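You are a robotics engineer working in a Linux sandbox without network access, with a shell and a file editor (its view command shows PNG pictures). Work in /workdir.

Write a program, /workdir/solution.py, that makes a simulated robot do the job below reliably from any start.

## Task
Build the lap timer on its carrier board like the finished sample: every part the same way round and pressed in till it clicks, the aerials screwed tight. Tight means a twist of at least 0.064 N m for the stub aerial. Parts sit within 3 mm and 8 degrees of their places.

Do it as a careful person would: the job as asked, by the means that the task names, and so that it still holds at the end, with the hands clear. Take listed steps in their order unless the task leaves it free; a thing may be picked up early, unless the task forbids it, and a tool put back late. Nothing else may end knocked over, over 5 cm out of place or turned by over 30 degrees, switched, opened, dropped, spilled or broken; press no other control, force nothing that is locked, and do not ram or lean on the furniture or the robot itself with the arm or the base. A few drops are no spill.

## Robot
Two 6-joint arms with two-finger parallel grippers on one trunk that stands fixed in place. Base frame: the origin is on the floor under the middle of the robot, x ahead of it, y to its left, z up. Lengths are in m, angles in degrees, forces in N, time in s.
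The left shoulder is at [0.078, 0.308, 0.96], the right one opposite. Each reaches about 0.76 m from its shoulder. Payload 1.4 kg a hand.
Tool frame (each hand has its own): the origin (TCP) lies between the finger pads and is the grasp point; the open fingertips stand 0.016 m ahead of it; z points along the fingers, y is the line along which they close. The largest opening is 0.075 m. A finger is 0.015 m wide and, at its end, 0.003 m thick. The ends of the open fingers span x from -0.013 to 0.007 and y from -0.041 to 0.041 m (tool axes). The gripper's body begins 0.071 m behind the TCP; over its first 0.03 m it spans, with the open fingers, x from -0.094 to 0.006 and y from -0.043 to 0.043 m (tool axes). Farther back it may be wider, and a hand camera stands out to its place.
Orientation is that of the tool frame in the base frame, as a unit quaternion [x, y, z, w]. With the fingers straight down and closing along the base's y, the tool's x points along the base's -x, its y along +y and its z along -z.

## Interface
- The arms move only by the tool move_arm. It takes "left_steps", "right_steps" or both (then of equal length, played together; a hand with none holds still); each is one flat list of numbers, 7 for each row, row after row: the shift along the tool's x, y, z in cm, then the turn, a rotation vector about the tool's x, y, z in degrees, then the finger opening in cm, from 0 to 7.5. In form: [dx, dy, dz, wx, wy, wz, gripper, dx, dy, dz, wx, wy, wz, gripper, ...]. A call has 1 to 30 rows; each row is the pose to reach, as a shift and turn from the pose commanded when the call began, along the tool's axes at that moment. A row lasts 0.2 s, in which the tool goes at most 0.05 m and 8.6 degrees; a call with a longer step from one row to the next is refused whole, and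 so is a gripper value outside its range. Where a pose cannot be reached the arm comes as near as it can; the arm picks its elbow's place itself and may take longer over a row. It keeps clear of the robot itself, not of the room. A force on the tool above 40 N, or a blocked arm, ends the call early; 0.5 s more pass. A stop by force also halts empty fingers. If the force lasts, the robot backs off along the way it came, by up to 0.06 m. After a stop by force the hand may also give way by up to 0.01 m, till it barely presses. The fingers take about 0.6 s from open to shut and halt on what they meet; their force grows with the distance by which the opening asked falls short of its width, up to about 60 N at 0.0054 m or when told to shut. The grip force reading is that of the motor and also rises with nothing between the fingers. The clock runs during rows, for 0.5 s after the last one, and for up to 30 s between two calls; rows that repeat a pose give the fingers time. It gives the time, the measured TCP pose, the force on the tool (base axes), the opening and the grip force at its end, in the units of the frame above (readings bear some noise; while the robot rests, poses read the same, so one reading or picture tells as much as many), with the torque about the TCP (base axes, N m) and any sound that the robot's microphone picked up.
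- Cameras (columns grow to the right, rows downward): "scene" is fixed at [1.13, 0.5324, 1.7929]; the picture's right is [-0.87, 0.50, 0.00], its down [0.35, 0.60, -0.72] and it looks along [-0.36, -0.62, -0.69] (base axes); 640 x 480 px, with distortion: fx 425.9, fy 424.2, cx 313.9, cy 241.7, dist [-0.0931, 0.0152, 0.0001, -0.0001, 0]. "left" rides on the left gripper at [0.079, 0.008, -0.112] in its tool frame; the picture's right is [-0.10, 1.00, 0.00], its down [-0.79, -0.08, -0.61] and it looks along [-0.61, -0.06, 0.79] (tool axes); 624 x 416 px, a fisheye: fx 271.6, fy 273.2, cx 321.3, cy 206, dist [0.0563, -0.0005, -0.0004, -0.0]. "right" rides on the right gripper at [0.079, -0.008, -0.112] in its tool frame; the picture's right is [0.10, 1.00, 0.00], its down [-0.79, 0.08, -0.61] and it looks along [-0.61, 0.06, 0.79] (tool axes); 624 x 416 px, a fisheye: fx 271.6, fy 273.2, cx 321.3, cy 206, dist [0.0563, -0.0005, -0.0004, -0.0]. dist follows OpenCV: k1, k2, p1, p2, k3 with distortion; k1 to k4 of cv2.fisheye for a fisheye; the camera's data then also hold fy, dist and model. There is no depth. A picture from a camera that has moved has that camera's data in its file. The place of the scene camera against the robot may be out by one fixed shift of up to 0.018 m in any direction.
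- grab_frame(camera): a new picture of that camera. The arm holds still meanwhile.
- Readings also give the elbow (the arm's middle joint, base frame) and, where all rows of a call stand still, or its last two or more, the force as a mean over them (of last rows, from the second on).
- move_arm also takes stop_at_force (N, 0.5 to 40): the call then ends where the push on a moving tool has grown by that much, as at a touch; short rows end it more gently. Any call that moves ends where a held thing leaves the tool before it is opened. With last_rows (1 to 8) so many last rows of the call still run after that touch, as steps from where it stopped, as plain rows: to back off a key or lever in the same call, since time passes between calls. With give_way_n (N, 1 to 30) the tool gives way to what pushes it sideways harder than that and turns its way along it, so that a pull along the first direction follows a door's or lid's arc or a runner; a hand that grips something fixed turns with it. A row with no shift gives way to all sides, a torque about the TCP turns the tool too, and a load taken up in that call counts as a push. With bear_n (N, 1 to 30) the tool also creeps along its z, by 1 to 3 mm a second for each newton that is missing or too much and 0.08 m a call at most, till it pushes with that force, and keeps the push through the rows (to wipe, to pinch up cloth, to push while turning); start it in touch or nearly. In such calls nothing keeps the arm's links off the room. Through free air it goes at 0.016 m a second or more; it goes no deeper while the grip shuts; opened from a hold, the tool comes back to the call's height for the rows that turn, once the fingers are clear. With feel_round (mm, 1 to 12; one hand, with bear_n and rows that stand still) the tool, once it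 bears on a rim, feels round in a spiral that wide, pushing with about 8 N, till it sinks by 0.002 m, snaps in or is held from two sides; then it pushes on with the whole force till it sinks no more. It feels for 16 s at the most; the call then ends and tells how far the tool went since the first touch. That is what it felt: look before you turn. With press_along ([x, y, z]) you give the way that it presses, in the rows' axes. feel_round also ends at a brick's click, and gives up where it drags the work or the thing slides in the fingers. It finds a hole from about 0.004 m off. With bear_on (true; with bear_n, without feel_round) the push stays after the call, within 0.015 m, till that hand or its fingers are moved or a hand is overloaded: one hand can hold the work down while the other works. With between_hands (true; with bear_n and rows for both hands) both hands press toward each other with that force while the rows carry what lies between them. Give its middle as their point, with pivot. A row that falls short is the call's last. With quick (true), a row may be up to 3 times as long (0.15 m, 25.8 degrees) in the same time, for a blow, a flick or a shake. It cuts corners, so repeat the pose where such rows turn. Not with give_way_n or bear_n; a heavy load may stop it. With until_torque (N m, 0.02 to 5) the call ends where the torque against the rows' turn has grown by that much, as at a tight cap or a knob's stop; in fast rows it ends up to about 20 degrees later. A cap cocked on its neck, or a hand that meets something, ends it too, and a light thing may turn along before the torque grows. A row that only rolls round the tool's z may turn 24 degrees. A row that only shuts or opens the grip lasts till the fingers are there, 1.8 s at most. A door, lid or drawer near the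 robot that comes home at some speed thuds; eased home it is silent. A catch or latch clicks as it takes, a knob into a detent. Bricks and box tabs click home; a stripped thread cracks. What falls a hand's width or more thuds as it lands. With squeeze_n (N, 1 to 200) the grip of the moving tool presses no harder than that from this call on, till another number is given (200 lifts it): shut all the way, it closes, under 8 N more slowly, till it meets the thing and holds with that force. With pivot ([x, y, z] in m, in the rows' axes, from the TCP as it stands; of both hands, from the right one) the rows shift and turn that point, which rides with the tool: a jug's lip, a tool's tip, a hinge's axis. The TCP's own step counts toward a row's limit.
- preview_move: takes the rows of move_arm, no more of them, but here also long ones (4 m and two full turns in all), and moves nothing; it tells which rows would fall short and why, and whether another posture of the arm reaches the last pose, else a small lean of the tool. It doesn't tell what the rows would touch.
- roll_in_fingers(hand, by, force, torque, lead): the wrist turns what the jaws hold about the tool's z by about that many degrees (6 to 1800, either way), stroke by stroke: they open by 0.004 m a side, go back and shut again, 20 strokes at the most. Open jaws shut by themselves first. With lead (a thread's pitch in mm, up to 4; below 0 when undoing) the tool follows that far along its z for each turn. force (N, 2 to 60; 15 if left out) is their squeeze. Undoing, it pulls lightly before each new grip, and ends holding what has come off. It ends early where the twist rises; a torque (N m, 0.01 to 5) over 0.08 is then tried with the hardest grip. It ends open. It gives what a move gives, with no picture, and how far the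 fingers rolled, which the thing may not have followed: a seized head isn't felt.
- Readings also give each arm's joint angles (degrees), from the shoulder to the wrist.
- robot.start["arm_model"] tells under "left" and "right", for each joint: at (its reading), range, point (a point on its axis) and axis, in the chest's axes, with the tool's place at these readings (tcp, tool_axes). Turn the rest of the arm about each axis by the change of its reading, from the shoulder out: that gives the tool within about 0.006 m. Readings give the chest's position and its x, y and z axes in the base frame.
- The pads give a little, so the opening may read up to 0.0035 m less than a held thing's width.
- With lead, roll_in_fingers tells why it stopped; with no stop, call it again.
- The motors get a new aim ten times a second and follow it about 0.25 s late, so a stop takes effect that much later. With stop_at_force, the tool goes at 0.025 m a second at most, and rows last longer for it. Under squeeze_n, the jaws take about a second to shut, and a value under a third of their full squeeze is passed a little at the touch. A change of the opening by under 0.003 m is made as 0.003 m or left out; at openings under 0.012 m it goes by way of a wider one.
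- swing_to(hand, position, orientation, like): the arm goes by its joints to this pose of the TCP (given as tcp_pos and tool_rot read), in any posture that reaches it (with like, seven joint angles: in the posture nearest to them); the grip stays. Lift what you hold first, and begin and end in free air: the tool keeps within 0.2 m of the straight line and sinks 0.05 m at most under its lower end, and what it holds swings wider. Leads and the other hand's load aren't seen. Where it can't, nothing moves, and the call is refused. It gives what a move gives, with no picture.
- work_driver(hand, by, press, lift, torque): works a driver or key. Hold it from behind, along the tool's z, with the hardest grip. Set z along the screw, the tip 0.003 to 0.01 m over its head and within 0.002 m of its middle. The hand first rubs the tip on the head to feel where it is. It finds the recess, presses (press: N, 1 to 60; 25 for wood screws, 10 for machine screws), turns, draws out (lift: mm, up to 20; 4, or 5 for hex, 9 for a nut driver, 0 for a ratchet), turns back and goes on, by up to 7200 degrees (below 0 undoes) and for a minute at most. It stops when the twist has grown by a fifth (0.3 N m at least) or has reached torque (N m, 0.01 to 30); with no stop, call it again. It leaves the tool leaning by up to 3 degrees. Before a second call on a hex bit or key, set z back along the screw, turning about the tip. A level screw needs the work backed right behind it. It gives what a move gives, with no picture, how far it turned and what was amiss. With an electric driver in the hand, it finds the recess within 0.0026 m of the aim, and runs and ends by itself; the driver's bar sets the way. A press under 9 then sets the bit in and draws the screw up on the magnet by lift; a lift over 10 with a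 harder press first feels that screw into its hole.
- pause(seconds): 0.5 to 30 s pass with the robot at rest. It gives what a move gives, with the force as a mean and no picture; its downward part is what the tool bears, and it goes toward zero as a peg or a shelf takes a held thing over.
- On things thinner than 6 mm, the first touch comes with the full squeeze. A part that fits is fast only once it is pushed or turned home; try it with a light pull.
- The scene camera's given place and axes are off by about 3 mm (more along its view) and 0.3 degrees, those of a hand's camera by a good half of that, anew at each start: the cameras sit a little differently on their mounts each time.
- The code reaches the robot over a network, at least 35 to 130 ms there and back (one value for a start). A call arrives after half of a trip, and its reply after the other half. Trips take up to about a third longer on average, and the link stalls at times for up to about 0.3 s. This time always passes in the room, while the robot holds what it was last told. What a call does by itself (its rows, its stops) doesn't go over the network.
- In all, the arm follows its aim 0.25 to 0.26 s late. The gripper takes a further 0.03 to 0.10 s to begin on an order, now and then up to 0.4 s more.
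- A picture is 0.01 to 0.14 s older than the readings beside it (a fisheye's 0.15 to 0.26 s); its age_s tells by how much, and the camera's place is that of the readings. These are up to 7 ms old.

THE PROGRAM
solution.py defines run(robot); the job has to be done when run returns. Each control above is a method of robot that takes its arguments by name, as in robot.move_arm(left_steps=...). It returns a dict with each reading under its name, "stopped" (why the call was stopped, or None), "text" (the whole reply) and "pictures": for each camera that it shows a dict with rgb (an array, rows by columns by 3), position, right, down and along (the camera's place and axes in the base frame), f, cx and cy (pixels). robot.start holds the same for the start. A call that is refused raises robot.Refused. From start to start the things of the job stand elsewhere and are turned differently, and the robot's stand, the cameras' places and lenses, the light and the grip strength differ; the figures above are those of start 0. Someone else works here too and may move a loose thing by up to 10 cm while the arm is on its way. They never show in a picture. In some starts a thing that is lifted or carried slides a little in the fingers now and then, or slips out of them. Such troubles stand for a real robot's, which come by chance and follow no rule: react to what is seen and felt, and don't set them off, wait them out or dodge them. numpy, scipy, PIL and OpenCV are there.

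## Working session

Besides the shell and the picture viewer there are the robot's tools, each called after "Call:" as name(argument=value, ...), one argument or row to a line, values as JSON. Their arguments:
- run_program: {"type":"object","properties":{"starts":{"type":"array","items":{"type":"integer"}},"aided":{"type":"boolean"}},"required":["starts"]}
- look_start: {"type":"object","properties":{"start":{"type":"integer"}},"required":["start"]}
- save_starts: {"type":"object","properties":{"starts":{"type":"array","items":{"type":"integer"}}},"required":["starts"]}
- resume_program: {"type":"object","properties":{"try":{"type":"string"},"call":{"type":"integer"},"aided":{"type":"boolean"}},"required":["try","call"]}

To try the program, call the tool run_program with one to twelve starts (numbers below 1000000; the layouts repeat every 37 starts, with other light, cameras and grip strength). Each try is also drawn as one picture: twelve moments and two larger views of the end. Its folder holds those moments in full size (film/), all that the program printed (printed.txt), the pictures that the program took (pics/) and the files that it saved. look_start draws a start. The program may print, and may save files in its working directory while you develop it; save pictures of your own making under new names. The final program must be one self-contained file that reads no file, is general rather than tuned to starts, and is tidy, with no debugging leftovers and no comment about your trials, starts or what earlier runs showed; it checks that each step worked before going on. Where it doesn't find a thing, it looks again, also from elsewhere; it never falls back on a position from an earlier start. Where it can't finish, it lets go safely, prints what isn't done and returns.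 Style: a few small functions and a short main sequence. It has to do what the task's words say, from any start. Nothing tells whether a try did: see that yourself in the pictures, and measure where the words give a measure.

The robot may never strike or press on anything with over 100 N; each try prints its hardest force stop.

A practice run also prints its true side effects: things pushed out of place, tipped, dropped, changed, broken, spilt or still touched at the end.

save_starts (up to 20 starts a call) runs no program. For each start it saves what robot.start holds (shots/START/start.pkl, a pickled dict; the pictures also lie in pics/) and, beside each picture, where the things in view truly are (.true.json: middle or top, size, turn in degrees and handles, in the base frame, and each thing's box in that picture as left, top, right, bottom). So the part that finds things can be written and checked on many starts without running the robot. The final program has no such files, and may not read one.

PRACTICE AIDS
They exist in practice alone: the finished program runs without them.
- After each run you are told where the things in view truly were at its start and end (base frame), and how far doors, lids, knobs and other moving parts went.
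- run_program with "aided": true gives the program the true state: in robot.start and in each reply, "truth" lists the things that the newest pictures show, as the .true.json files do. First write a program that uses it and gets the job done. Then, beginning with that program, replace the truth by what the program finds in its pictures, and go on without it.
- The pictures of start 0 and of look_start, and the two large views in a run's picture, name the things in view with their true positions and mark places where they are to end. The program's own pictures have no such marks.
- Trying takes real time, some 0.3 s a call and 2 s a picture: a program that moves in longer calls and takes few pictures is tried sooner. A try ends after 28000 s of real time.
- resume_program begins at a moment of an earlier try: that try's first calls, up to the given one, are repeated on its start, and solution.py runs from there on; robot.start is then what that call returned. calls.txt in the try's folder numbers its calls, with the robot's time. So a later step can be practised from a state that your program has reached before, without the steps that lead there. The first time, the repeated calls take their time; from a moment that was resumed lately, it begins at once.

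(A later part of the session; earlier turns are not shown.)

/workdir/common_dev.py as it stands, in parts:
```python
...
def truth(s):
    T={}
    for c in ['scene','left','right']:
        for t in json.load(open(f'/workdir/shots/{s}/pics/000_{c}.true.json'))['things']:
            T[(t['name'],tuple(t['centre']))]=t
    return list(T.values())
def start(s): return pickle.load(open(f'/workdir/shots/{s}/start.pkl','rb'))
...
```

```bash
cd /workdir && cat src/h_job.py dev/hooks.py dev/x1.py build.py tr.sh dl.py
```

```text
# ---------------------------------------------------------------- taking parts and fitting them

SQUEEZE = 60
PUSH = 26
# Offsets for one try after the other: along the camera's line of sight, which it judges least well, and across.
DITHER = ((0, 0), (0, 0), (1, 0), (-1, 0), (0, .7), (0, -.7), (2, 0), (-2, 0), (1, -.7), (-1, .7))


class Hold:
    """A part on its way in a hand."""

    def __init__(self, bench, arm, part, grasp):
        self.bench, self.arm, self.part, self.grasp = bench, arm, part, grasp
        self.kind, self.intended = part.kind, grasp.pose
        self.drift = np.eye(4)  # from the pictures' frame to that of the arm's readings
        self.lag = np.zeros(3)  # how far the last landing fell short of its command

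    def take(self):
        arm, part, grasp = self.arm, self.part, self.grasp
        self.bench.rig.use(arm)
        arm.opening = grasp.width + PLAY
        arm.travel(at(z=26) @ part.pose @ grasp.pose)
        view = self.bench.look(arm)
        tilt = .7 if abs(part.pose[2, :3]).max() > .998 else 5
        prior = spread(3, 3, 1.2 if view.information is not None else 2.5, tilt, tilt, 6, pose=inv(part.pose) @ at(*part.middle))
        match, part.pose = self.bench.locate(view, part, part.pose, prior)
        if match < .3:
            raise Trouble('the %s is not where it was' % self.kind.name)
        hand = arm.pose @ inv(view.tool) @ part.pose @ grasp.pose
        arm.go(at(z=12) @ hand, hand, stride=10)
        miss = arm.settle(hand, (1.2, 1.2, 1.2))
        grasp.pose = self.intended = grasp.pose @ at(*-(miss @ hand[:3, :3]) * [1, 0, 1])
        arm.grip(0, squeeze_n=SQUEEZE)
        arm.load = put(inv(grasp.pose), corners(self.kind.solids))
        self.bench.loose.remove(part)
        self.check_grip()
        arm.go(at(z=30) @ arm.pose, stride=15)
        self.sight()

    def check_grip(self):
        if not -3.6 < self.arm.width - self.grasp.width < 1.5:
            raise Trouble('the hand does not hold the %s squarely' % self.kind.name)

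    def sight(self):
        """Measures the part in the fingers, and the hand against the carrier."""
        arm, part = self.arm, self.part
        self.check_grip()
        part.pose = arm.pose @ inv(self.grasp.pose)
        view = self.bench.look(arm, [part])
        self.drift = arm.pose @ inv(view.tool)
        part.pose = view.tool @ inv(self.grasp.pose)
        prior = spread(2, .7, 2, 1.5, 3, 1.5, pose=self.intended @ at(z=12))
        match, part.pose = self.bench.locate(view, part, view.tool @ inv(self.intended), prior, 6)
        self.grasp.pose = inv(part.pose) @ view.tool
        return match

    def hand(self, pose):
        return self.drift @ pose @ self.grasp.pose

    def land(self, pose):
        """Lowers the part from just above till it rests lightly in this pose."""
        arm, hand = self.arm, self.hand(pose)
        aim = at(*self.lag) @ hand
        arm.go(at(z=11) @ aim, rest=0)
        low = arm.line(at(z=11) @ aim, at(z=-3.5) @ aim)
        arm.play(np.vstack([low, arm.pressing(low[-1], origin(self.drift @ pose), 1.5)]), stride=4, rest=0)
        self.lag += .5 * (origin(hand) - origin(arm.pose)) * [1, 1, 0]

    def let_go(self):
        self.arm.grip(self.arm.width + PLAY)
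        self.arm.load = np.zeros((0, 3))
        self.arm.go(at(z=26) @ self.arm.pose, stride=12)

    def set_down(self, pose):
        self.drift = np.eye(4)
        self.arm.travel(at(z=11) @ self.hand(pose))
        self.check_grip()
        self.land(pose)
        self.let_go()
        self.part.pose = pose
        self.bench.loose.append(self.part)

    def plug(self, seat):
        """Feels for the socket from picture to picture and pushes till the part clicks in."""
        arm, mouth = self.arm, at(z=self.kind.rim) @ seat
        self.drift = np.eye(4)
        arm.travel(at(z=11) @ self.hand(mouth))
        self.sight()
        sight = origin(mouth @ self.grasp.pose @ at(79, 0, -112)) - origin(mouth)
        heading = turn('z', np.degrees(np.arctan2(-sight[1], -sight[0])))
        for offset in DITHER:
            aim = at(*put(heading, [*offset, 0])) @ mouth
            self.land(aim)
            self.sight()
            resting = arm.joints
            heard = arm.press(origin(self.drift @ self.part.pose), PUSH)
            if 'snap' in heard or 'click' in heard:
                arm.play(arm.solve(at(z=-self.kind.rim) @ arm.pose_at(resting)), stride=15, swing=5, rest=0)
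                self.part.pose = seat
                return
            arm.play(resting, stride=15, swing=5, rest=0)
        raise Trouble('the %s did not click in' % self.kind.name)


def choose(bench, kind, seat):
    """The loose part of this kind that is easiest to bring to the seat, the arm for it and the grasp."""
    planner = Planner(bench, kind, seat)
    steps = [(part, *Planner(bench, kind, seat, part).first_step(part)) for part in bench.loose if part.kind is kind]
    return min(steps, key=lambda step: step[2].cost, default=None)


def install(bench, kind, seat):
    for attempt in range(6):
        part, arm, grasp = choose(bench, kind, seat)
        centre = part.middle
        bench.scan(bench.look_at(arm, centre, 170), centre, 60)
        part = min((p for p in bench.loose if p.kind is kind), key=lambda p: norm(p.middle - centre))
        planner = Planner(bench, kind, seat, part)
        arm, grasp = planner.first_step(part)
        hold = Hold(bench, arm, part, grasp)
        hold.take()
        goal, seated = planner.goal(arm, grasp)
        if not seated:
            hold.set_down(goal)
            continue
        hold.screw(goal) if kind is AERIAL else hold.plug(goal)
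        hold.sight()
        hold.let_go()
        part.pose = goal
        bench.fitted.append(part)
        bench.update_skyline()
        return


ORDER = [(FUSE, 0), (BUZZER, 0), *[(kind, row) for kind in (AERIAL, RECEIVER) for row in (1, 2, 0, 3)],
         *[(kind, 0) for kind in (POWER, DISPLAY, PROCESSOR, LOGGER, CELL)], (CELL, 1), (KNOB, 0), (START_CAP, 0), (STOP_CAP, 0)]


def run(robot):
    bench = Bench(Rig(robot))
    for arm in bench.rig.arms:
        bench.rig.calibrate(arm)
        bench.survey(arm)
    for kind, index in ORDER:
        install(bench, kind, kind.seats[index])
import pickle,time,sys,traceback,copy
np.set_printoptions(precision=1,suppress=True,linewidth=200,legacy='1.25')
LOG=dict(views=[],states={},fits=[]);T0=time.time()
class Proxy:
    def __init__(s,r): s.r=r;s.start=r.start;s.Refused=r.Refused;s.n=0;s.last=r.start;s.truth=None
    def __getattr__(s,k):
        f=getattr(s.r,k)
        def g(**kw):
            s.n+=1
            try: r=f(**kw)
            except s.Refused as e: say('   REFUSED',k,str(e)[:200]);raise
            if 'time' in r: s.last=r
            if r.get('truth'): s.truth=r['truth']
            ex={a:b for a,b in r.items() if ('out of reach' in a or a in('stopped','heard')) and b}
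            if ex: say('   <%s>'%k,str(ex)[:260])
            return r
        return g
PX=[None];BENCHES=[None]
TR=open('trace.txt','w')
def say(*a): print('[%d %.0f %.0f/%.0f]'%(PX[0].n,PX[0].last['time'],time.time()-T0,time.process_time()),*a,flush=True,file=TR)
def wrap(cls,name,after=None,before=None):
    f=getattr(cls,name) if cls else globals()[name]
    def g(*a,**k):
        c=before(*a,**k) if before else None
        r=f(*a,**k)
        if after: after(r,c,*a,**k)
        return r
    setattr(cls,name,g) if cls else globals().__setitem__(name,g)
def hd(h): return 'p%.0f y%.0f l%.0f'%(np.degrees(np.arcsin(-h[2,0])),np.degrees(np.arctan2(-h[0,1],h[1,1])),np.degrees(np.arcsin(h[2,1])))
def pd(p): return '%s %s yaw %.0f tilt %.0f q%.2f'%(p.kind.name,p.middle,np.degrees(np.arctan2(*(p.pose[1::-1,0] if abs(p.pose[2,2])>.7 else p.pose[1::-1,2]))),np.degrees(np.arccos(np.clip(p.pose[2,2],-1,1))),p.quality)
def wgap(a,b): return np.r_[origin(b)-origin(a),Rotation.from_matrix(b[:3,:3]@a[:3,:3].T).as_rotvec(degrees=True)]
def snap_parts(P): return [(KINDS.index(p.kind),p.pose,p.quality) for p in P]
def _look(v,c,s):
    b=BENCHES[0];LOG['views'].append(dict(n=PX[0].n,arm=s.name,view=v,cam0=v.camera,truth=PX[0].truth,base=s.rig.base,tag=sys._getframe(3).f_code.co_name,loose=snap_parts(b.loose),fitted=snap_parts(b.fitted),tray=b.tray[0].corners[0]-TRAY[0].corners[0]))
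wrap(Arm,'look',_look)
def _locate(r,c,s,view,part,guess,prior,*a,**k):
    LOG['fits'].append(dict(view=len(LOG['views'])-1,kind=KINDS.index(part.kind),start=c,guess=guess,prior=prior,pose=r[1],match=r[0]))
    say('   locate v%d m%.2f'%(len(LOG['views'])-1,r[0]),'moved',wgap(c,r[1]),'reg',None if view.information is None else wgap(LOG['views'][-1]['cam0']@inv(view.mount),view.tool))
wrap(Bench,'locate',_locate,lambda s,view,part,*a,**k:part.pose)
wrap(Bench,'scan',lambda r,c,s,v,centre,radius:say(' scan v%d'%(len(LOG['views'])-1),centre,[pd(p) for p in s.loose if p not in c] if radius<100 else [p.kind.name[:9] for p in s.loose if p not in c]),lambda s,*a:list(s.loose))
wrap(Hold,'take',lambda r,c,s:say('  taken w%.1f'%s.arm.width,'slip',gap(s.intended,s.grasp.pose)),lambda s:say(' take',pd(s.part),s.arm.name,hd(s.part.pose@s.grasp.pose),'cost %.1f'%s.grasp.cost))
wrap(Planner,'goal',lambda r,c,s,arm,g,*a,**k:say('  goal','SEAT' if r[1] else 'stage',origin(r[0]),hd(r[0]@g.pose),'slack %.0f'%arm.slack(r[0]@g.pose)))
def _sight(r,c,s,*a,**k):
    seat=min(s.kind.seats,key=lambda t:norm(origin(t)-origin(s.part.pose)))
    if norm(origin(seat)-origin(s.part.pose))<35: say('   AT',min((wgap(seat@turn('z',a*360/s.kind.symmetry),s.part.pose) for a in range(s.kind.symmetry)),key=lambda g:norm(g[3:])),'F',s.arm.force,'slip',gap(s.intended,s.grasp.pose))
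wrap(Hold,'sight',_sight)
wrap(Arm,'press',lambda r,c,s,*a:say('   press',repr(r),wgap(c,s.pose),'F',s.force),lambda s,*a:s.pose)
wrap(Arm,'settle',lambda r,c,s,*a:say('   settle',c,'->',r,'F',s.force),lambda s,p,t:origin(p)-origin(s.pose))
ARMKEYS=('errors','tcp_sightings','opening','load','aim','lens')
def save_state(b):
    LOG['states'][PX[0].n]=copy.deepcopy(dict(base=b.rig.base,arms=[{k:(vars(a)[k] if k!='lens' else dict(f=a.lens.focal[0],fy=a.lens.focal[1],cx=a.lens.centre[0],cy=a.lens.centre[1],dist=a.lens.dist)) for k in ARMKEYS} for a in b.rig.arms],sightings=[b.rig.sightings[a] for a in b.rig.arms],loose=snap_parts(b.loose),fitted=snap_parts(b.fitted),tray=b.tray[0].corners[0]-TRAY[0].corners[0]))
def restore(robot,folder,n):
    d=pickle.load(open(f'/workdir/runs/{folder}/log.pkl','rb'))['states'][n]
    rig=Rig.__new__(Rig);rig.robot=robot;rig.base=d['base'];arms=[]
    for (name,side),x in zip((('right',-1),('left',1)),d['arms']):
        a=Arm.__new__(Arm);vars(a).update(x,rig=rig,name=name,side=side);a.lens=Lens(dict(x['lens'],rgb=np.zeros((416,624,3))));a.joints=a.aim;a.width=a.opening;a.force=a.torque=np.zeros(3);arms.append(a)
        if name+'_tcp_pos' in robot.start: a.note(robot.start)
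    rig.arms=tuple(arms);rig.sightings=dict(zip(arms,d['sightings']));b=BENCHES[0]=Bench(rig)
    b.loose,b.fitted=([Part(KINDS[k],p,q) for k,p,q in d[w]] for w in('loose','fitted'));b.tray=moved(at(*d['tray']),TRAY);b.update_skyline();robot.n=n
    return b
def dump(b):
    V=[dict({k:x for k,x in d.items() if k!='view'},camera=d['view'].camera,mount=d['view'].mount,opening=d['view'].opening,joints=d['view'].joints,information=d['view'].information) for d in LOG['views']]
    save_state(b);rig=b.rig
    pickle.dump(dict(LOG,views=V,base=rig.base,lens={a.name:dict(f=a.lens.focal[0],fy=a.lens.focal[1],cx=a.lens.centre[0],cy=a.lens.centre[1],dist=a.lens.dist) for a in rig.arms},errors={a.name:a.errors for a in rig.arms},tcp={a.name:a.tcp_sightings for a in rig.arms},sightings={a.name:rig.sightings[a] for a in rig.arms}),open('log.pkl','wb'))
wrap(None,'install',None,lambda b,k,seat:(save_state(b),say('INSTALL',k.name,origin(seat))))
wrap(Bench,'__init__',lambda r,c,s,rig:BENCHES.__setitem__(0,s))
def begin(robot):
    b=Bench(Rig(robot))
    for arm in b.rig.arms: b.rig.calibrate(arm);b.survey(arm)
    for p in b.loose: say('   ',pd(p))
    return b
_run=run
def run(robot):
    robot=PX[0]=Proxy(robot)
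    try: globals().get('main',_run)(robot)
    except Exception: say(traceback.format_exc());print(traceback.format_exc()[-400:])
    finally: say('END');dump(BENCHES[0])
def main(robot):
    b=begin(robot)
    for kind,i in ORDER:
        if kind is AERIAL or i in(1,2) and kind is RECEIVER: continue
        try: install(b,kind,kind.seats[i])
        except Exception as e:
            say(traceback.format_exc()[-300:] if not isinstance(e,Trouble) else 'TROUBLE %s'%e)
            for arm in b.rig.arms:
                if arm.opening==0:
                    arm.go(at(z=30)@arm.pose)
                    x,y,z=min(Terrain(b.fixed_heights(),b.loose).free_spots(25,False),key=lambda s:abs(s[1]-arm.pose[1,3]))
                    h=arm.pose.copy();h[:3,3]=0;h=at(x,y,z+1-min(put(h,np.r_[arm.load,hull_points(20)])[:,2]))@h;arm.travel(h);arm.grip(70);arm.load=np.zeros((0,3));arm.go(at(z=30)@h)
"""build.py [extra dev file ...]: concatenates src/*.py (+ dev files) into solution.py; lib.py = src only"""
import sys,glob
src=''.join(open(f).read() for f in sorted(glob.glob('/workdir/src/*.py')))
src=src.rstrip('\n')+'\n'
open('/workdir/lib.py','w').write(src)
open('/workdir/solution.py','w').write(src+''.join('\n\n'+open(f).read() for f in sys.argv[1:]))
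#!/bin/bash
# tr.sh folder [pattern]
grep -E "${2:-INSTALL|TROUBLE|<move|REFUSED|goal|Error}" runs/$1/trace.txt | sed -E 's/^\[([0-9]+) [0-9]+ [0-9\/]+\] +/\1 /; s/ +/ /g; s/\[ /[/g; s/; the commanded pose is now the measured one//; s/hand out of reach, approached as far as the arm can/OOR/; s/\(1 is at the shoulder\)//' | cut -c1-${3:-170}
from lib import *
import pickle,glob,json,common_dev
from mont import mont
np.set_printoptions(precision=2,suppress=True,linewidth=170,legacy='1.25')
_L={}
def lens_of(folder,arm):
    if (folder,arm) not in _L:
        j=json.load(open(f'{folder}/pics/000_{arm}.json'));j['rgb']=np.zeros((416,624,3));_L[folder,arm]=Lens(j)
    return _L[folder,arm]
def load(run,start='*'):
    f=sorted(glob.glob(f'/workdir/runs/{run:03d}_start{start}'))[0];d=pickle.load(open(f+'/log.pkl','rb'));d['folder']=f;return d
def view(d,i):
    v=d['views'][i];f=d['folder'];fs=sorted(x for x in glob.glob(f+'/pics/*.png') if '/000_' not in x)
    fs.sort(key=lambda x:int(x.split('/')[-1].split('_')[0]))
    return View(cv2.imread(fs[i-len(d['views'])] if i>=0 else fs[i])[:,:,::-1].copy(),lens_of(f,v['arm']),v['camera'],v['mount'],v['opening'],v['joints'])
def ortho(v,x0,x1,y0,y1,z,res,grid=0):
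    X,Y=np.meshgrid(np.arange(x1,x0,-res),np.arange(y1,y0,-res),indexing='ij')
    uv=v.pixel(np.stack([X,Y,0*X+z],-1)).astype(F32);im=cv2.remap(v.rgb[:,:,::-1].copy(),uv,None,cv2.INTER_CUBIC)
    if grid:
        for x in np.arange(np.ceil(x0/grid)*grid,x1,grid):
            for y in np.arange(np.ceil(y0/grid)*grid,y1,grid): cv2.circle(im,(int((y1-y)/res),int((x1-x)/res)),2 if x%100==0 and y%100==0 else 1,(255,255,0),-1)
    return im
def close(v,P,half=25,size=150):
    z=np.array(P,float)-origin(v.camera);z/=norm(z);x=np.cross(z,[0,0,1]);x/=norm(x);y=np.cross(z,x);k=np.linspace(-half,half,size)
    uv=v.pixel(P+k[None,:,None]*x+k[:,None,None]*y).astype(F32);return cv2.remap(v.rgb[:,:,::-1].copy(),uv,None,cv2.INTER_CUBIC)
def drawn(v,bodies,alpha=1):
    w=np.s_[0:416,0:624];D=Drawing(v.lens,[(s,inv(v.camera)@p) for s,p in bodies],w);R=mean4(D.colours[D.face]);a=mean4((D.face>0).astype(F32))[...,None]
    return View(np.clip(R if alpha==1 else v.rgb*(1-a*alpha)+R*a*alpha,0,255).astype(np.uint8),v.lens,v.camera,v.mount,v.opening,v.joints)
class FakeRobot:
    Refused=ValueError
    def __init__(s,d):
        st=int(d['folder'].split('start')[-1]);s.start=common_dev.start(st%37)
def rig_of(d):
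    rig=Rig(FakeRobot(d));rig.base=d['base']
    for a in rig.arms: a.errors=d['errors'][a.name];a.tcp_sightings=d['tcp'][a.name];rig.sightings[a]=list(d['sightings'][a.name])
    return rig
NAMES={'video receiver module':RECEIVER,'green processor module':PROCESSOR,'purple logger module':LOGGER,'blue display module':DISPLAY,'red power module':POWER,'round buzzer':BUZZER,'yellow fuse':FUSE,'round cell':CELL,'stub aerial':AERIAL,'red key cap':STOP_CAP,'green key cap':START_CAP,'menu knob':KNOB}
def centre_of(v):
    c=v.camera;r=(c@turn('x',19))[:3,2];return origin(c)-origin(c)[2]*r/r[2]
def parts_of(L): return [Part(KINDS[k],p,q) for k,p,q in L]
def bench_of(d,i):
    v=d['views'][i];b=Bench.__new__(Bench);b.loose,b.fitted=parts_of(v['loose']),parts_of(v['fitted']);b.tray=moved(at(*v['tray']),TRAY);b.carrier=v.get('carrier',np.eye(4));b.failures=[];return b
def fitpics(d,fits,half=22,size=130):
    ims=[]
    for f in fits:
        v=view(d,f['view']);k=KINDS[f['kind']];m=put(f['pose'],[0,0,k.size[2]/2]);b=bench_of(d,f['view']);h=half*max(k.size)/24 if half<30 else half
        im=np.vstack([close(v,m,h,size),close(drawn(v,[(k.solids,f['pose']),(b.board(),np.eye(4)),(v.hand[:4],v.tool)]),m,h,size)])
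        cv2.putText(im,f"{d['folder'].split('start')[-1]}.{f['view']} m{f['match']:.2f}",(1,10),0,.38,(255,255,0),1);ims.append(im)
    return ims
```

View /workdir/start0/pics/000_scene.png

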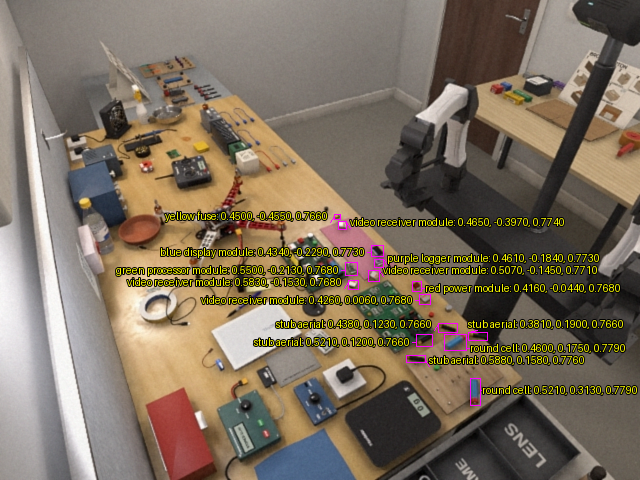

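```bash
cd /workdir && ls runs | tail -20 && ls runs/022_start2 && head -c 3000 runs/022_start2/calls.txt && cat common_dev.py && cat shots/2/pics/000_scene.true.json | head -c 2500
```

```text
012_start33
013_start33
014_start33
015_start12
015_start33
016_start33
017_start33
018_start33
019_start33
020_start3
021_start1
021_start14
021_start2
021_start21
021_start34
021_start5
022_start1
022_start2
022_start21
022_start34
calls.txt
film
film.png
log.pkl
pics
printed.txt
solution.py
trace.txt
1 2.5 s move_arm
2 4.9 s move_arm
3 4.9 s grab_frame
4 7.8 s move_arm
5 7.8 s grab_frame
6 11.0 s move_arm
7 11.1 s grab_frame
8 13.4 s move_arm
9 13.5 s grab_frame
10 16.3 s move_arm
11 16.3 s grab_frame
12 18.8 s move_arm
13 18.8 s grab_frame
14 20.7 s move_arm
15 20.7 s grab_frame
16 22.9 s move_arm
17 22.9 s grab_frame
18 24.9 s move_arm
19 25.0 s grab_frame
20 26.9 s move_arm
21 27.0 s grab_frame
22 38.4 s move_arm
23 42.6 s move_arm
24 42.6 s grab_frame
25 45.5 s move_arm
26 45.6 s grab_frame
27 48.8 s move_arm
28 48.8 s grab_frame
29 51.4 s move_arm
30 51.5 s grab_frame
31 54.2 s move_arm
32 54.3 s grab_frame
33 56.3 s move_arm
34 56.4 s grab_frame
35 58.8 s move_arm
36 58.8 s grab_frame
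37 60.7 s move_arm
38 60.7 s grab_frame
39 62.4 s move_arm
40 62.4 s grab_frame
41 75.2 s move_arm
42 77.2 s move_arm
43 77.2 s grab_frame
44 83.8 s move_arm
45 83.8 s grab_frame
46 85.5 s move_arm
47 86.3 s move_arm
48 87.4 s move_arm
49 88.8 s move_arm
50 88.8 s grab_frame
51 90.7 s move_arm
52 91.5 s move_arm
53 93.0 s move_arm
54 94.2 s move_arm
55 95.5 s move_arm
56 98.2 s move_arm
57 98.2 s grab_frame
58 104.5 s move_arm
59 104.5 s grab_frame
60 106.2 s move_arm
61 107.3 s move_arm
62 108.7 s move_arm
63 108.7 s grab_frame
64 114.1 s move_arm
65 114.2 s grab_frame
66 115.8 s move_arm
67 117.8 s move_arm
68 117.8 s grab_frame
69 125.0 s move_arm
70 125.7 s move_arm
71 126.5 s move_arm
72 128.4 s move_arm
73 128.5 s grab_frame
74 135.7 s move_arm
75 136.5 s move_arm
76 137.2 s move_arm
77 139.2 s move_arm
78 139.2 s grab_frame
79 146.3 s move_arm
80 147.1 s move_arm
81 147.1 s grab_frame
82 149.5 s move_arm
83 150.8 s move_arm
84 155.6 s move_arm
85 155.6 s grab_frame
86 159.4 s move_arm
87 159.5 s grab_frame
88 160.9 s move_arm
89 161.7 s move_arm
90 162.4 s move_arm
91 163.6 s move_arm
92 165.2 s move_arm
93 165.2 s grab_frame
94 171.0 s move_arm
95 171.1 s grab_frame
96 172.5 s move_arm
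97 174.5 s move_arm
98 174.5 s grab_frame
99 178.0 s move_arm
100 180.0 s move_arm
101 180.7 s move_arm
102 182.5 s move_arm
103 182.6 s grab_frame
104 186.1 s move_arm
105 188.1 s move_arm
106 189.0 s move_arm
107 190.8 s move_arm
108 190.8 s grab_frame
109 194.4 s move_arm
110 196.3 s move_arm
111 197.1 s move_arm
112 198.8 s move_arm
113 198.9 s grab_frame
114 202.8 s move_arm
115 204.7 s move_arm
116 205.5 s move_arm
117 207.2 s move_arm
118 207.3 s grab_frame
119 211.2 s move_arm
120 213.2 s move_arm
121 213.9 s move_arm
122 215.7 s move_arm
123 215.8 s grab_frame
124 219.8 s move_arm
125 221.7 s move_arm
126 222.5 s move_arm
127 224.4 s move_arm
128 224.4 s grab_frame
129 228.1 s move_arm
130 230.0 s move_arm
131 230.8 s move_arm
132 232.6 s move_arm
133 232.6 s grab_frame
134 236.3 s move_arm
135 238.3 s move_arm
136 239.2 s move_arm
137 240.9 s move_arm
138 241.0 s grab_frame
139 244.6 s move_arm
140 246.6 s move_arm
141 247.3 s move_arm
142 249.1 s move_arm
143 249.1 s grab_frame
144 253.1 s move_arm
145 255.4 s move_arm
146 256.2 s move_arm
147 257.1 s moveimport json,pickle,numpy as np
def truth(s):
    T={}
    for c in ['scene','left','right']:
        for t in json.load(open(f'/workdir/shots/{s}/pics/000_{c}.true.json'))['things']:
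            T[(t['name'],tuple(t['centre']))]=t
    return list(T.values())
def start(s): return pickle.load(open(f'/workdir/shots/{s}/start.pkl','rb'))
import cv2
def proj(p,P):
    d=np.asarray(P,float)-np.asarray(p['position'])
    x=d@np.asarray(p['right']);y=d@np.asarray(p['down']);z=d@np.asarray(p['along'])
    k=p['dist']
    if p['model']=='fisheye':
        r=np.hypot(x,y)+1e-12;t=np.arctan2(r,z);t2=t*t
        s=t*(1+t2*(k[0]+t2*(k[1]+t2*(k[2]+t2*k[3]))))/r
        u,v=x*s,y*s
    else:
        x=x/z;y=y/z;r2=x*x+y*y;s=1+r2*(k[0]+r2*(k[1]+r2*k[4]))
        u=x*s+2*k[2]*x*y+k[3]*(r2+2*x*x);v=y*s+k[2]*(r2+2*y*y)+2*k[3]*x*y
    return np.stack([u*p['f']+p['cx'],v*p['fy']+p['cy']],-1)
def ortho(p,x0,x1,y0,y1,z,res):
    xs=np.arange(x1,x0,-res);ys=np.arange(y1,y0,-res)
    X,Y=np.meshgrid(xs,ys,indexing='ij')
    uv=proj(p,np.stack([X,Y,np.full_like(X,z)],-1)).astype(np.float32)
    return cv2.remap(np.ascontiguousarray(p['rgb'][:,:,::-1]),uv[...,0],uv[...,1],cv2.INTER_CUBIC)
{"time_s": 0.0, "things": [{"name": "video receiver module", "centre": [0.507, -0.205, 0.768], "size": [0.024, 0.028, 0.015], "yaw": 145.0, "tilt": 0, "foot_top_z": [0.76, 0.775], "box": [343, 287, 351, 294]}, {"name": "video receiver module", "centre": [0.288, -0.39, 0.768], "size": [0.024, 0.028, 0.015], "yaw": -102.0, "tilt": 0, "foot_top_z": [0.76, 0.775], "box": [352, 234, 360, 241]}, {"name": "video receiver module", "centre": [0.292, -0.294, 0.768], "size": [0.024, 0.028, 0.015], "yaw": 169.0, "tilt": 0, "foot_top_z": [0.76, 0.775], "box": [366, 248, 375, 255]}, {"name": "video receiver module", "centre": [0.341, -0.064, 0.768], "size": [0.024, 0.028, 0.015], "yaw": 101.0, "tilt": 0, "foot_top_z": [0.76, 0.775], "box": [397, 288, 406, 295]}, {"name": "green processor module", "centre":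 [0.367, -0.479, 0.774], "size": [0.022, 0.048, 0.015], "yaw": -89.0, "tilt": 0, "foot_top_z": [0.766, 0.781], "box": [324, 230, 335, 238]}, {"name": "purple logger module", "centre": [0.376, -0.332, 0.773], "size": [0.022, 0.024, 0.013], "yaw": -115.0, "tilt": 0, "foot_top_z": [0.766, 0.779], "box": [346, 251, 353, 257]}, {"name": "blue display module", "centre": [0.352, -0.256, 0.773], "size": [0.04, 0.026, 0.014], "yaw": 35.0, "tilt": 0, "foot_top_z": [0.766, 0.78], "box": [363, 257, 370, 266]}, {"name": "red power module", "centre": [0.293, -0.466, 0.768], "size": [0.02, 0.024, 0.016], "yaw": 99.0, "tilt": 0, "foot_top_z": [0.76, 0.776]}, {"name": "round buzzer", "centre": [0.311, -0.537, 0.769], "size": [0.016, 0.016, 0.017], "yaw": -158.0, "tilt": 0, "foot_top_z": [0.76, 0.777]}, {"name": "yellow fuse", "centre": [0.351, -0.523, 0.766], "size": [0.014, 0.012, 0.02], "yaw": -32.0, "tilt": 90, "foot_top_z": [0.76, 0.772]}, {"name": "round cell", "centre": [0.435, 0.185, 0.781], "size": [0.065, 0.018, 0.018], "yaw": -90.0, "tilt": 0, "foot_top_z": [0.772, 0.79], "box": [428, 341, 445, 359]}, {"name": "round cell", "centre": [0.399, 0.264, 0.779], "size": [0.065, 0.018, 0.018], "yaw": 168.0, "tilt": 0, "foot_top_z": [0.77, 0.788], "box": [451, 354, 469, 367]}, {"name": "stub aerial", "centre": [0.326, 0.087, 0.772], "size": [0.013, 0.013, 0.05], "yaw": -166.0, "tilt": 108, "foot_top_z": [0.757, 0.788], "box": [427, 311, 441, 319]}, {"name": "stub aerial", "centre": [0.432, 0.124, 0.776], "size": [0.013, 0.013, 0.05], "yaw": -140.0, "tilt": 90, "foot_top_z": [0.768, 0.784], "box": [416, 335, 431, 340]}, {"name": "stub aerial", "centre": [0.297, 0.153, 0.766], "size": 
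```

```bash
cd /workdir && for r in runs/*/; do n=$(grep -cE "feel_round|bear_n|roll_in|until_torque|give_way" $r/solution.py); echo -n "$(basename $r):$n "; done; echo; grep -hE "feel_round|roll_in" runs/*/solution.py | sort | uniq -c | sort -rn | cut -c1-220 | head; grep -lE "feel_round" runs/*/solution.py
```

```text
003_start0:0 004_start33:0 005_start33:0 006_start33:0 007_start33:0 008_start33:0 009_start33:0 010_start33:0 011_start33:0 012_start33:0 013_start33:0 014_start33:1 015_start12:0 015_start33:0 016_start33:0 017_start33:0 018_start33:0 019_start33:0 020_start3:0 021_start1:0 021_start14:0 021_start2:0 021_start21:0 021_start34:0 021_start5:0 022_start1:0 022_start2:0 022_start21:0 022_start34:0 
      1     R.go(R.aim,raw=True,hold=2,bear_n=25,feel_round=4,press_along=down,tag='feel');print(b.last['text']);rep('felt');see()
runs/014_start33/solution.py
```

```bash
cd /workdir && ./tr.sh 022_start2 "INSTALL|TROUBLE|<move|REFUSED|goal|AT|press|take" 150 | head -120
```

```text
40 INSTALL fuse [58. 54. 0.]
43 take fuse [-101.2 -470.1 -1.6] yaw -121 tilt 90 q0.73 right p0 y59 l0 cost 13.8
50 taken w13.0 slip [0.9 -0.2 -0.1 0.3 -0.5 0.1]
50 goal stage [-94.3 -365. 4.4] p1 y30 l-0 slack 52
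57 take fuse [-104.9 -370.3 4.4] yaw -146 tilt 90 q0.61 right p-35 y-146 l0 cost 5.5
63 taken w12.6 slip [-0.9 -0.1 -1.3 0. 1.2 -0.1]
63 goal SEAT [58. 54. 0.] p54 y0 l-0 slack 31
65 AT [-1.4 2.3 17.4 -0.1 -0.9 0.6] F [-0.3 -1. 1.3] slip [-0.8 -0.2 -1.6 0.2 1.8 -0.1]
68 AT [-1. 1.4 6.4 -0.2 1. -0.1] F [-1.1 -1.6 2.7] slip [-1.1 -0.3 -1.7 -0.2 0.4 0.3]
69 <move_arm> {'stopped': 'stopped in row 25 (right hand): the arm was blocked'}
69 press '' [2.1 1.9 2.6 1.2 -1.3 -0.3] F [-4.1 -3. 1.6]
73 AT [-1.2 1.5 6.3 -0.2 1. 0.7] F [-0.7 -0.7 5.7] slip [-1. -0.3 -1.9 -0.2 0.6 0.1]
74 <move_arm> {'stopped': 'stopped in row 25 (right hand): the arm was blocked'}
74 press '' [4.1 2.4 5.3 1.6 -1.8 0.2] F [-3.6 -4.1 3. ]
78 AT [0.8 1.5 6.4 -0.5 0.3 0.8] F [-0.8 -0.2 6.7] slip [-1. -0.3 -1.9 -0.2 1.1 0.1]
79 <move_arm> {'stopped': 'stopped in row 25 (right hand): the arm was blocked', 'heard': 'snap'}
79 press 'snap' [1.9 -1.9 -4.7 1. -0.4 0.4] F [-2.7 -5.2 0.5]
81 AT [1.3 -0.3 -0. -0.4 1.6 1.2] F [-0.7 -4.8 2.4] slip [-1.2 0.1 -1.2 0.1 0.3 -0.2]
83 INSTALL buzzer [58. -54. 0.]
85 take buzzer [-141.8 -483.8 0.9] yaw 80 tilt 0 q0.77 right p0 y-100 l0 cost 1.2
93 taken w14.4 slip [1.4 -0.1 -0.2 0.4 -3.5 -0.1]
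93 goal SEAT [58. -54. 0.] p4 y90 l-0 slack 21
95 AT [-7.1 1.1 12.4 -1.1 1.3 1.5] F [-1. -0.8 -0.1] slip [1.4 -0.1 0. -0.3 -2.5 0.3]
98 AT [-5.1 2.3 7.5 -1. 2.1 1.6] F [8.9 5.1 4.6] slip [0.7 -0.1 1. -0.3 -2.2 0.1]
99 press '' [-2.8 2.9 -6.7 -0.9 1.5 1.5] F [1.7 -0.2 25.9]
103 AT [-6.2 2.1 7. -1.6 2.3 2.1] F [-3.9 -0.6 5.6] slip [0.8 -0.2 0.9 -0.8 -2. 0.2]
104 press '' [-2.1 3.1 -6.1 -0.5 1.8 1.7] F [-2.4 -0.1 25.6]
108 AT [-6.8 2.3 6.6 -1.1 3.1 1.8] F [4.4 2.8 6.5] slip [1.1 -0.2 0.5 -1. -1.3 0.1]
109 press '' [-2.6 3.5 -6.2 -0.2 1.7 1.5] F [0.1 -1. 25.6]
113 AT [-5.4 1.1 6.8 -2.3 4.5 2. ] F [-5.7 -1.2 5.3] slip [1. -0.2 0.7 0. -2.3 0.2]
114 press '' [-2.5 4.6 -6.2 -0.2 1.3 1.7] F [-1.6 -2.6 24.8]
118 AT [3.9 -0.3 6.5 -0.8 1.8 2. ] F [0.1 0.2 4.4] slip [1.2 -0.2 0.4 -0.3 -1.7 0.3]
119 press '' [-3.1 4.2 -6.4 -0.6 1.3 1.4] F [2.9 1. 25.1]
123 AT [2.3 -1.2 6.8 -2.6 1.8 2. ] F [-2.3 -0.8 4.9] slip [1.2 -0.2 0.6 -0.4 -2.9 0.5]
124 press '' [-2.3 2.7 -6.4 -0.5 1.2 1.3] F [-1.9 0. 26.5]
128 AT [2.2 -1.4 7.1 -1.2 1.3 1.9] F [-10.1 -5.2 5.5] slip [1. -0.3 0.8 -0.7 -2.6 0.7]
129 press '' [-1.8 3.1 -6.2 -1. 1.3 1.3] F [0. 0. 24.8]
133 AT [-0.8 -1.8 6.5 -0.4 2.7 1.3] F [-0.8 -0.7 5.7] slip [1.1 -0.2 0.6 -0.1 -1.4 0.2]
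134 press '' [-2. 2.3 -6.1 -1.1 1.2 1.6] F [-1.7 -0.9 25.1]
138 AT [-1.1 -0.2 6.3 -0.7 1.8 1.7] F [4.4 2.3 5.6] slip [1.2 -0.2 0.5 -0.7 -1. 0.5]
139 press '' [-1.8 2.2 -6.7 -0.8 1.5 1.7] F [-2.3 -1.5 24.2]
143 AT [-2.5 -0.3 5.9 -1. 2.5 1.7] F [-1.2 -0.4 5.4] slip [1.2 -0.3 0.4 -0.3 -0.3 0.3]
144 press '' [-1.8 2.9 -6.8 -0.9 1.5 1.6] F [-2.5 -1.1 25.2]
145 TROUBLE the buzzer did not click in
146 <move_arm> {'right OOR': 'row 1 (row 1: joint 4 at its end ; short by 0.011 m and 1.0 degrees)'}
147 <move_arm> {'right OOR': 'row 1 (row 1: joint 4 at its end ; short by 0.008 m and 1.0 degrees)'}
 hold.screw(goal) if kind is AERIAL else hold.plug(goal)
```

```bash
cd /workdir && tail -40 runs/014_start33/printed.txt | cut -c1-400; grep -n -B12 -A6 "feel_round" runs/014_start33/solution.py | cut -c1-220
```

```text
 hover t=41.3/8/1 p=[ 23.42 -26.11  35.17] lag=[0.34 0.84 4.06] F=[-1.2  0.  -0.6] M=[ 0.01  0.01 -0.02] w=0.023 gf=26.5 
OWN [ 0.27  1.25 15.62  0.28 -0.48  0.46] rigid [ 0.37  1.15 15.58  0.09 -0.53  0.31]
at 1 2 [ 1.17  2.61 11.84  0.47 -0.37  0.17] [ 0.  -0.2  3.6] [0.08 0.42 4.55] 0
 feel t=62.1/51/2 p=[ 31.93 -23.36  21.41] lag=[ 7.88  1.92 -5.95] F=[ 0.8  3.4 10.1] M=[-0.23 -0.12 -0.03] w=0.023 gf=26.6 {'the right tool went since the first touch': [0.0059, 0.0028, -0.004]}
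time: 62.1
left_tcp_pos: [0.377, 0.3257, 0.9223]
left_tool_rot: [-0.018, 0.996, 0.008, 0.085]
left_contact_force: [0.4, 0.0, -0.1]
left_mean force: [0.64, -0.03, -0.2]
left_ft_torque: [0.02, -0.05, 0.01]
left_grip_width: 0.075
left_grip_force: 0.1
left_joint angles: [-4.2, 11.7, 0.0, 103.9, 54.6, 90.3, -2.1]
left_elbow: [0.1333, 0.305, 1.2181]
right_tcp_pos: [0.4827, -0.0268, 0.7895]
right_tool_rot: [0.002, 0.976, 0.03, 0.216]
right_contact_force: [0.8, 3.4, 10.1]
right_mean force: [-4.1, -1.38, 10.99]
right_ft_torque: [-0.23, -0.12, -0.03]
right_grip_width: 0.023
right_grip_force: 26.6
right_joint angles: [33.8, 48.1, 0.0, 81.4, 27.6, 100.8, 31.9]
right_elbow: [0.2398, -0.1791, 1.1361]
right joints allow a turn about the tool's z of: [80.0, -150.0]
the right tool went since the first touch: [0.0059, 0.0028, -0.004]
chest position: [-0.0003, -0.0001, 0.9599]
chest axes: [[1.0, 0.0, 0.0003], [0.0, 1.0, 0.0], [-0.0003, 0.0, 1.0]]
felt [ 9.76  4.2   2.23  0.84 -3.36  0.47] [ 0.8  3.4 10.1] [0. 0. 0.] 0
OWN [ 8.84  5.65  3.85  0.88 -3.39  0.59] rigid [ 9.03  5.59  3.7   0.65 -3.33  0.39]
12-    K=lambda dz,dx=0,dy=0: b.B@frame(p=[.03+dx/1e3,-.027+dy/1e3,dz/1000])
13-    R.go(K(50)@inv(I),K(12)@inv(I),tag='hover',hold=2)
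14-    def see():
15-        v=R.look('hover');O=[(S,inv(R.mount())@I)]
16-        T,H,r=align(R.lens,v['rgb'],b.solids,inv(v['cam'])@b.B,O,mask=R.mask(v['w']*1e3),sigs=(2,1.5,1.1,.9));v['board']=T;v['cam']=b.B@inv(T)
17-        Q,H=R.fit(v,S,v['cam']@inv(R.mount())@I,np.r_[3,3,3,.5,2,.5],[(b.solids,b.B)]);print('OWN',pose(b,Q)-[30,-27,0,0,0,0],'rigid',pose(b,v['cam']@inv(R.mount())@I)-[30,-27,0,0,0,0])
18-        return Q
19-    Q=see();J=inv(R.now())@Q
20-    def rep(t): print(t,pose(b,R.now()@J)-[30,-27,0,0,0,0],R.get('contact_force'),(R.reading()-R.aim)[:3,3]*1e3,R.bot.last['text'].count('click'))
21-    dx,dy=1,2
22-    T=K(9,dx,dy)@inv(J);R.go(T);R.settle(T,tol=(.6,.6,3),tries=2);rep(f'at {dx} {dy}')
23-    down=[float(x) for x in R.aim[:3,:3].T@[0,0,-1]]
24:    R.go(R.aim,raw=True,hold=2,bear_n=25,feel_round=4,press_along=down,tag='feel');print(b.last['text']);rep('felt');see()
```

```bash
cd /workdir && export OMP_NUM_THREADS=1 OPENBLAS_NUM_THREADS=1 && cat > t1.py <<'E'
import common_dev,collections,numpy as np
D=collections.defaultdict(list)
for s in range(37):
    for t in common_dev.truth(s): D[t['name']].append((t.get('tilt'),s))
for k,v in D.items():
    c=collections.Counter(int(round((t or 0)/15)*15) for t,_ in v); print(k,len(v),sorted(c.items()))
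E
python t1.py; cat ev.py; cat pl.py
```

```text
video receiver module 148 [(0, 130), (15, 16), (30, 1), (45, 1)]
green processor module 37 [(0, 35), (15, 2)]
purple logger module 37 [(0, 32), (15, 4), (45, 1)]
blue display module 37 [(0, 32), (15, 5)]
red power module 37 [(0, 33), (15, 1), (45, 1), (90, 2)]
round buzzer 37 [(0, 37)]
yellow fuse 37 [(60, 1), (75, 1), (90, 34), (105, 1)]
round cell 74 [(0, 69), (15, 2), (105, 1), (150, 1), (165, 1)]
stub aerial 148 [(75, 4), (90, 142), (105, 2)]
from dl import *
from multiprocessing import Pool
G=height_map([TABLE,MAT,TRAY[0]]);K={k.name:k for k in KINDS}
TB={1:(501.4,-.2),2:(451.5,-51),5:(503,149),14:(652,49.6),21:(551,.3),34:(604.7,-52.5)}
def one(x):
    st,i,cam,mount,_=x;d=load(21,st);v=view(d,i);v.camera=cam;S=Scan(v,TRAY,G);c=centre_of(v);P=S.parts(KINDS,c,140)
    T=[(NAMES[t['name']],np.multiply(t['centre'],1e3)-[*TB[st],767.6],t) for t in d['views'][i]['truth'] if t['name'] in NAMES]
    out=[];used=set()
    for k,m,t in T:
        q=[p for p in P if norm(p.middle-m)<16];px=v.pixel(m+np.array([[a,b,0] for a in(-14,14) for b in(-14,14)])).astype(int)
        vis=(px>=0).all() and (px<[624,416]).all() and v.clear[px[:,1],px[:,0]].all()
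        q.sort(key=lambda p:norm(p.middle-m))
        if q:
            p=q[0];used.add(p);tilt=np.degrees(np.arccos(np.clip(p.pose[2,2],-1,1)))
            if p.kind is not k: r='kind:'+p.kind.name
            elif k is not CELL and min(abs(tilt-t['tilt']),abs(180-tilt-t['tilt']) if t['tilt']==90 else 999)>25: r=f"tilt {tilt:.0f} vs {t['tilt']}"
            elif k.symmetry==1 and t['tilt']<45 and abs((np.degrees(np.arctan2(p.pose[1,0],p.pose[0,0]))-t['yaw']-90+180)%360-180)>15: r='yaw'
            else: r='ok'
            out.append((st,i,k.name,r,vis,p.quality,close(v,m,35,110),close(drawn(v,[(p.kind.solids,p.pose)]),m,35,110) if r!='ok' else None))
        elif vis and norm((m-c)[:2])<120: out.append((st,i,k.name,'miss',vis,0,close(v,m,35,110),close(View(np.uint8(np.dstack([S.thing*255]*3)),v.lens,v.camera,v.mount,v.opening,v.joints),m,35,110)))
    for p in P:
        if p not in used and not(p.kind in(STOP_CAP,START_CAP,KNOB,AERIAL) and len(d['views'][i]['truth'])>=16 and p.quality>.5): out.append((st,i,p.kind.name,'extra',True,p.quality,close(v,p.middle,35,110),close(drawn(v,[(p.kind.solids,p.pose)]),p.middle,35,110)))
    return out
if __name__=='__main__':
    R=sum(Pool(2).map(one,pickle.load(open('survey.pkl','rb')),1),[]);ims=[]
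    for k in KINDS:
        q=[r[5] for r in R if r[2]==k.name and r[3]=='ok' and r[4]];print(k.name[:8],len(q),np.percentile(q,[0,10,50]) if q else '',end='; ')
    for r in R:
        if r[3]!='ok':
            im=np.vstack(r[6:8]);cv2.putText(im,f'{r[0]}.{r[1]} {r[2][:7]}',(1,10),0,.38,(255,0,0),1);cv2.putText(im,f'{r[3][:12]} {r[5]:.2f}',(1,120),0,.38,(0,0,255),1);ims.append(im)
    print(len(ims));mont(ims[:52],13)
# offline planner check on true layouts
from dl import *
import sys,time
from multiprocessing import Pool
B=json.load(open('boards.json'))
class FB:
    def fixed_heights(s): return height_map([x for p in s.fitted for x in p.solids],s.H)
H0=height_map([TABLE,MAT,*TRAY,*FIXTURES]);G0=height_map([TABLE,MAT,TRAY[0]])
ORDER=[(FUSE,0),(BUZZER,0),(AERIAL,1),(AERIAL,2),(AERIAL,0),(AERIAL,3),(RECEIVER,1),(RECEIVER,2),(RECEIVER,0),(RECEIVER,3),(POWER,0),(DISPLAY,0),(PROCESSOR,0),(LOGGER,0),(CELL,0),(CELL,1),(KNOB,0),(START_CAP,0),(STOP_CAP,0)]
def parts(s,b):
    P=[];rng=np.random.default_rng(s)
    for t in common_dev.truth(s):
        k=NAMES[t['name']];c=np.array(t['centre'])*1e3-[*b,767.6]
        if k is CELL: R=turn('z',t['yaw'])@turn('y',90)
        elif t['tilt']>60: R=turn('z',t['yaw'])@turn('y',90)
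        else: R=turn('z',t['yaw']+90)
        p=Part(k,at(*c)@R@at(z=-k.size[2]/2));z=corners(p.solids)[:,2].min();p.pose=at(z=max(height_at(G0,c),BENCH)-z)@p.pose;P.append(p)
    for k in (KNOB,START_CAP,STOP_CAP):
        while 1:
            c=np.array([rng.uniform(-165,-90),rng.uniform(-100,300),0])
            if min(norm((p.middle-c)[:2]) for p in P)>45 and abs(height_at(grow(H0,12),c)-height_at(G0,c))<.1: break
        P.append(Part(k,at(c[0],c[1],height_at(G0,c))))
    return P
def desc(arm,h): return f"{arm.name[0]}{np.degrees(np.arcsin(-h[2,0])):.0f}"+(f"/{np.degrees(np.arcsin(h[2,1])):.0f}" if abs(h[2,1])>.05 else '')
def one(s):
    t0=time.process_time();b=FB();r=type('R',(),dict(start=common_dev.start(s)));b.rig=Rig(r);c=-origin(b.rig.base)[:2];c[0]=round(c[0]/50)*50+2;b.rig.base=at(*-c,-767.6)
    b.loose,b.fitted,b.failures,b.H=parts(s,c),[],[],H0;out=[];n=0
    for k,i in ORDER:
        seat=k.seats[i];txt=k.name.split()[-1 if k is not POWER else 0][:4]+':'
        for _ in range(4):
            C=[]
            for p in b.loose:
                if p.kind is k: P=Planner(b,k,seat,p);C.append((P,p,*P.first_step(p)))
            P,p,arm,g=min(C,key=lambda x:x[3].cost)
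            if g.cost==np.inf: txt+='NONE';break
            goal,done=P.goal(arm,g);txt+=f"{desc(arm,p.pose@g.pose)}>{desc(arm,goal@g.pose)}"+(f"({g.cost:.0f})" if g.cost>25 else '')+',';p.pose=goal;n+=1
            if done: break
        b.loose.remove(p);p.pose=seat;b.fitted.append(p);out.append(txt)
    return f'{s} {c} moves {n} cpu {time.process_time()-t0:.0f} '+' '.join(out)
if __name__=='__main__':
    for r in Pool(2).imap(one,[int(x) for x in sys.argv[1:]]): print(r,flush=True)
```

```bash
cd /workdir && for f in runs/021_* runs/022_*; do echo $f $(tail -1 $f/trace.txt 2>/dev/null) $(stat -c %y $f/calls.txt | cut -c12-19); done; grep -E "settle" runs/022_start2/trace.txt | head -12 | cut -c1-120; cat > t2.py <<'E'
import common_dev
s=common_dev.start(2); print({k:v for k,v in s.items() if k not in('pictures','arm_model','text')})
E
python t2.py
```

```text
runs/021_start1 00:00:00
runs/021_start14 00:00:00
runs/021_start2 00:00:00
runs/021_start21 00:00:00
runs/021_start34 00:00:00
runs/021_start5 00:00:00
runs/022_start1 [511 944 2294/163] END 00:00:00
runs/022_start2 [149 259 594/56] END 00:00:00
runs/022_start21 [314 602 1500/137] END 00:00:00
runs/022_start34 [263 537 1275/130] END 00:00:00
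[47 86 193/37]    settle [-0.9  0.2 -2.1] -> [-0.3  0.3 -0.8] F [ 0.9 -0.3  1.9]
[60 106 231/40]    settle [-0.6  0.5 -0.7] -> [-0.6  0.5 -0.7] F [-0.2 -2.2  0.3]
[90 162 353/48]    settle [ -9.2   5.  -15.8] -> [-0.1  0.6 -0.3] F [-0.7  0.   1.8]
{'stopped': None, 'time': 0.0, 'left_tcp_pos': [0.3136, 0.3564, 0.9757], 'left_tool_rot': [-0.002, 1.0, 0.005, -0.001], 'left_contact_force': [0.6, 1.0, 0.0], 'left_ft_torque': [0.03, -0.01, 0.01], 'left_grip_width': 0.0749, 'left_grip_force': 0.1, 'left_joint angles': [-10.4, 6.7, 0.0, 98.5, 74.8, 90.6, -10.3], 'left_elbow': [0.11, 0.3089, 1.2219], 'right_tcp_pos': [0.3186, -0.3406, 0.9777], 'right_tool_rot': [-0.003, 1.0, -0.002, 0.001], 'right_contact_force': [0.0, -0.2, -0.5], 'right_ft_torque': [0.02, -0.01, -0.04], 'right_grip_width': 0.0749, 'right_grip_force': 0.1, 'right_joint angles': [-7.4, 7.2, 0.0, 97.5, 75.2, 90.2, -7.7], 'right_elbow': [0.1119, -0.3068, 1.222], 'chest position': [-0.0001, 0.0, 0.9599], 'chest axes': [[1.0, -0.0002, 0.0], [0.0002, 1.0, 0.0], [0.0, 0.0, 1.0]]}
```

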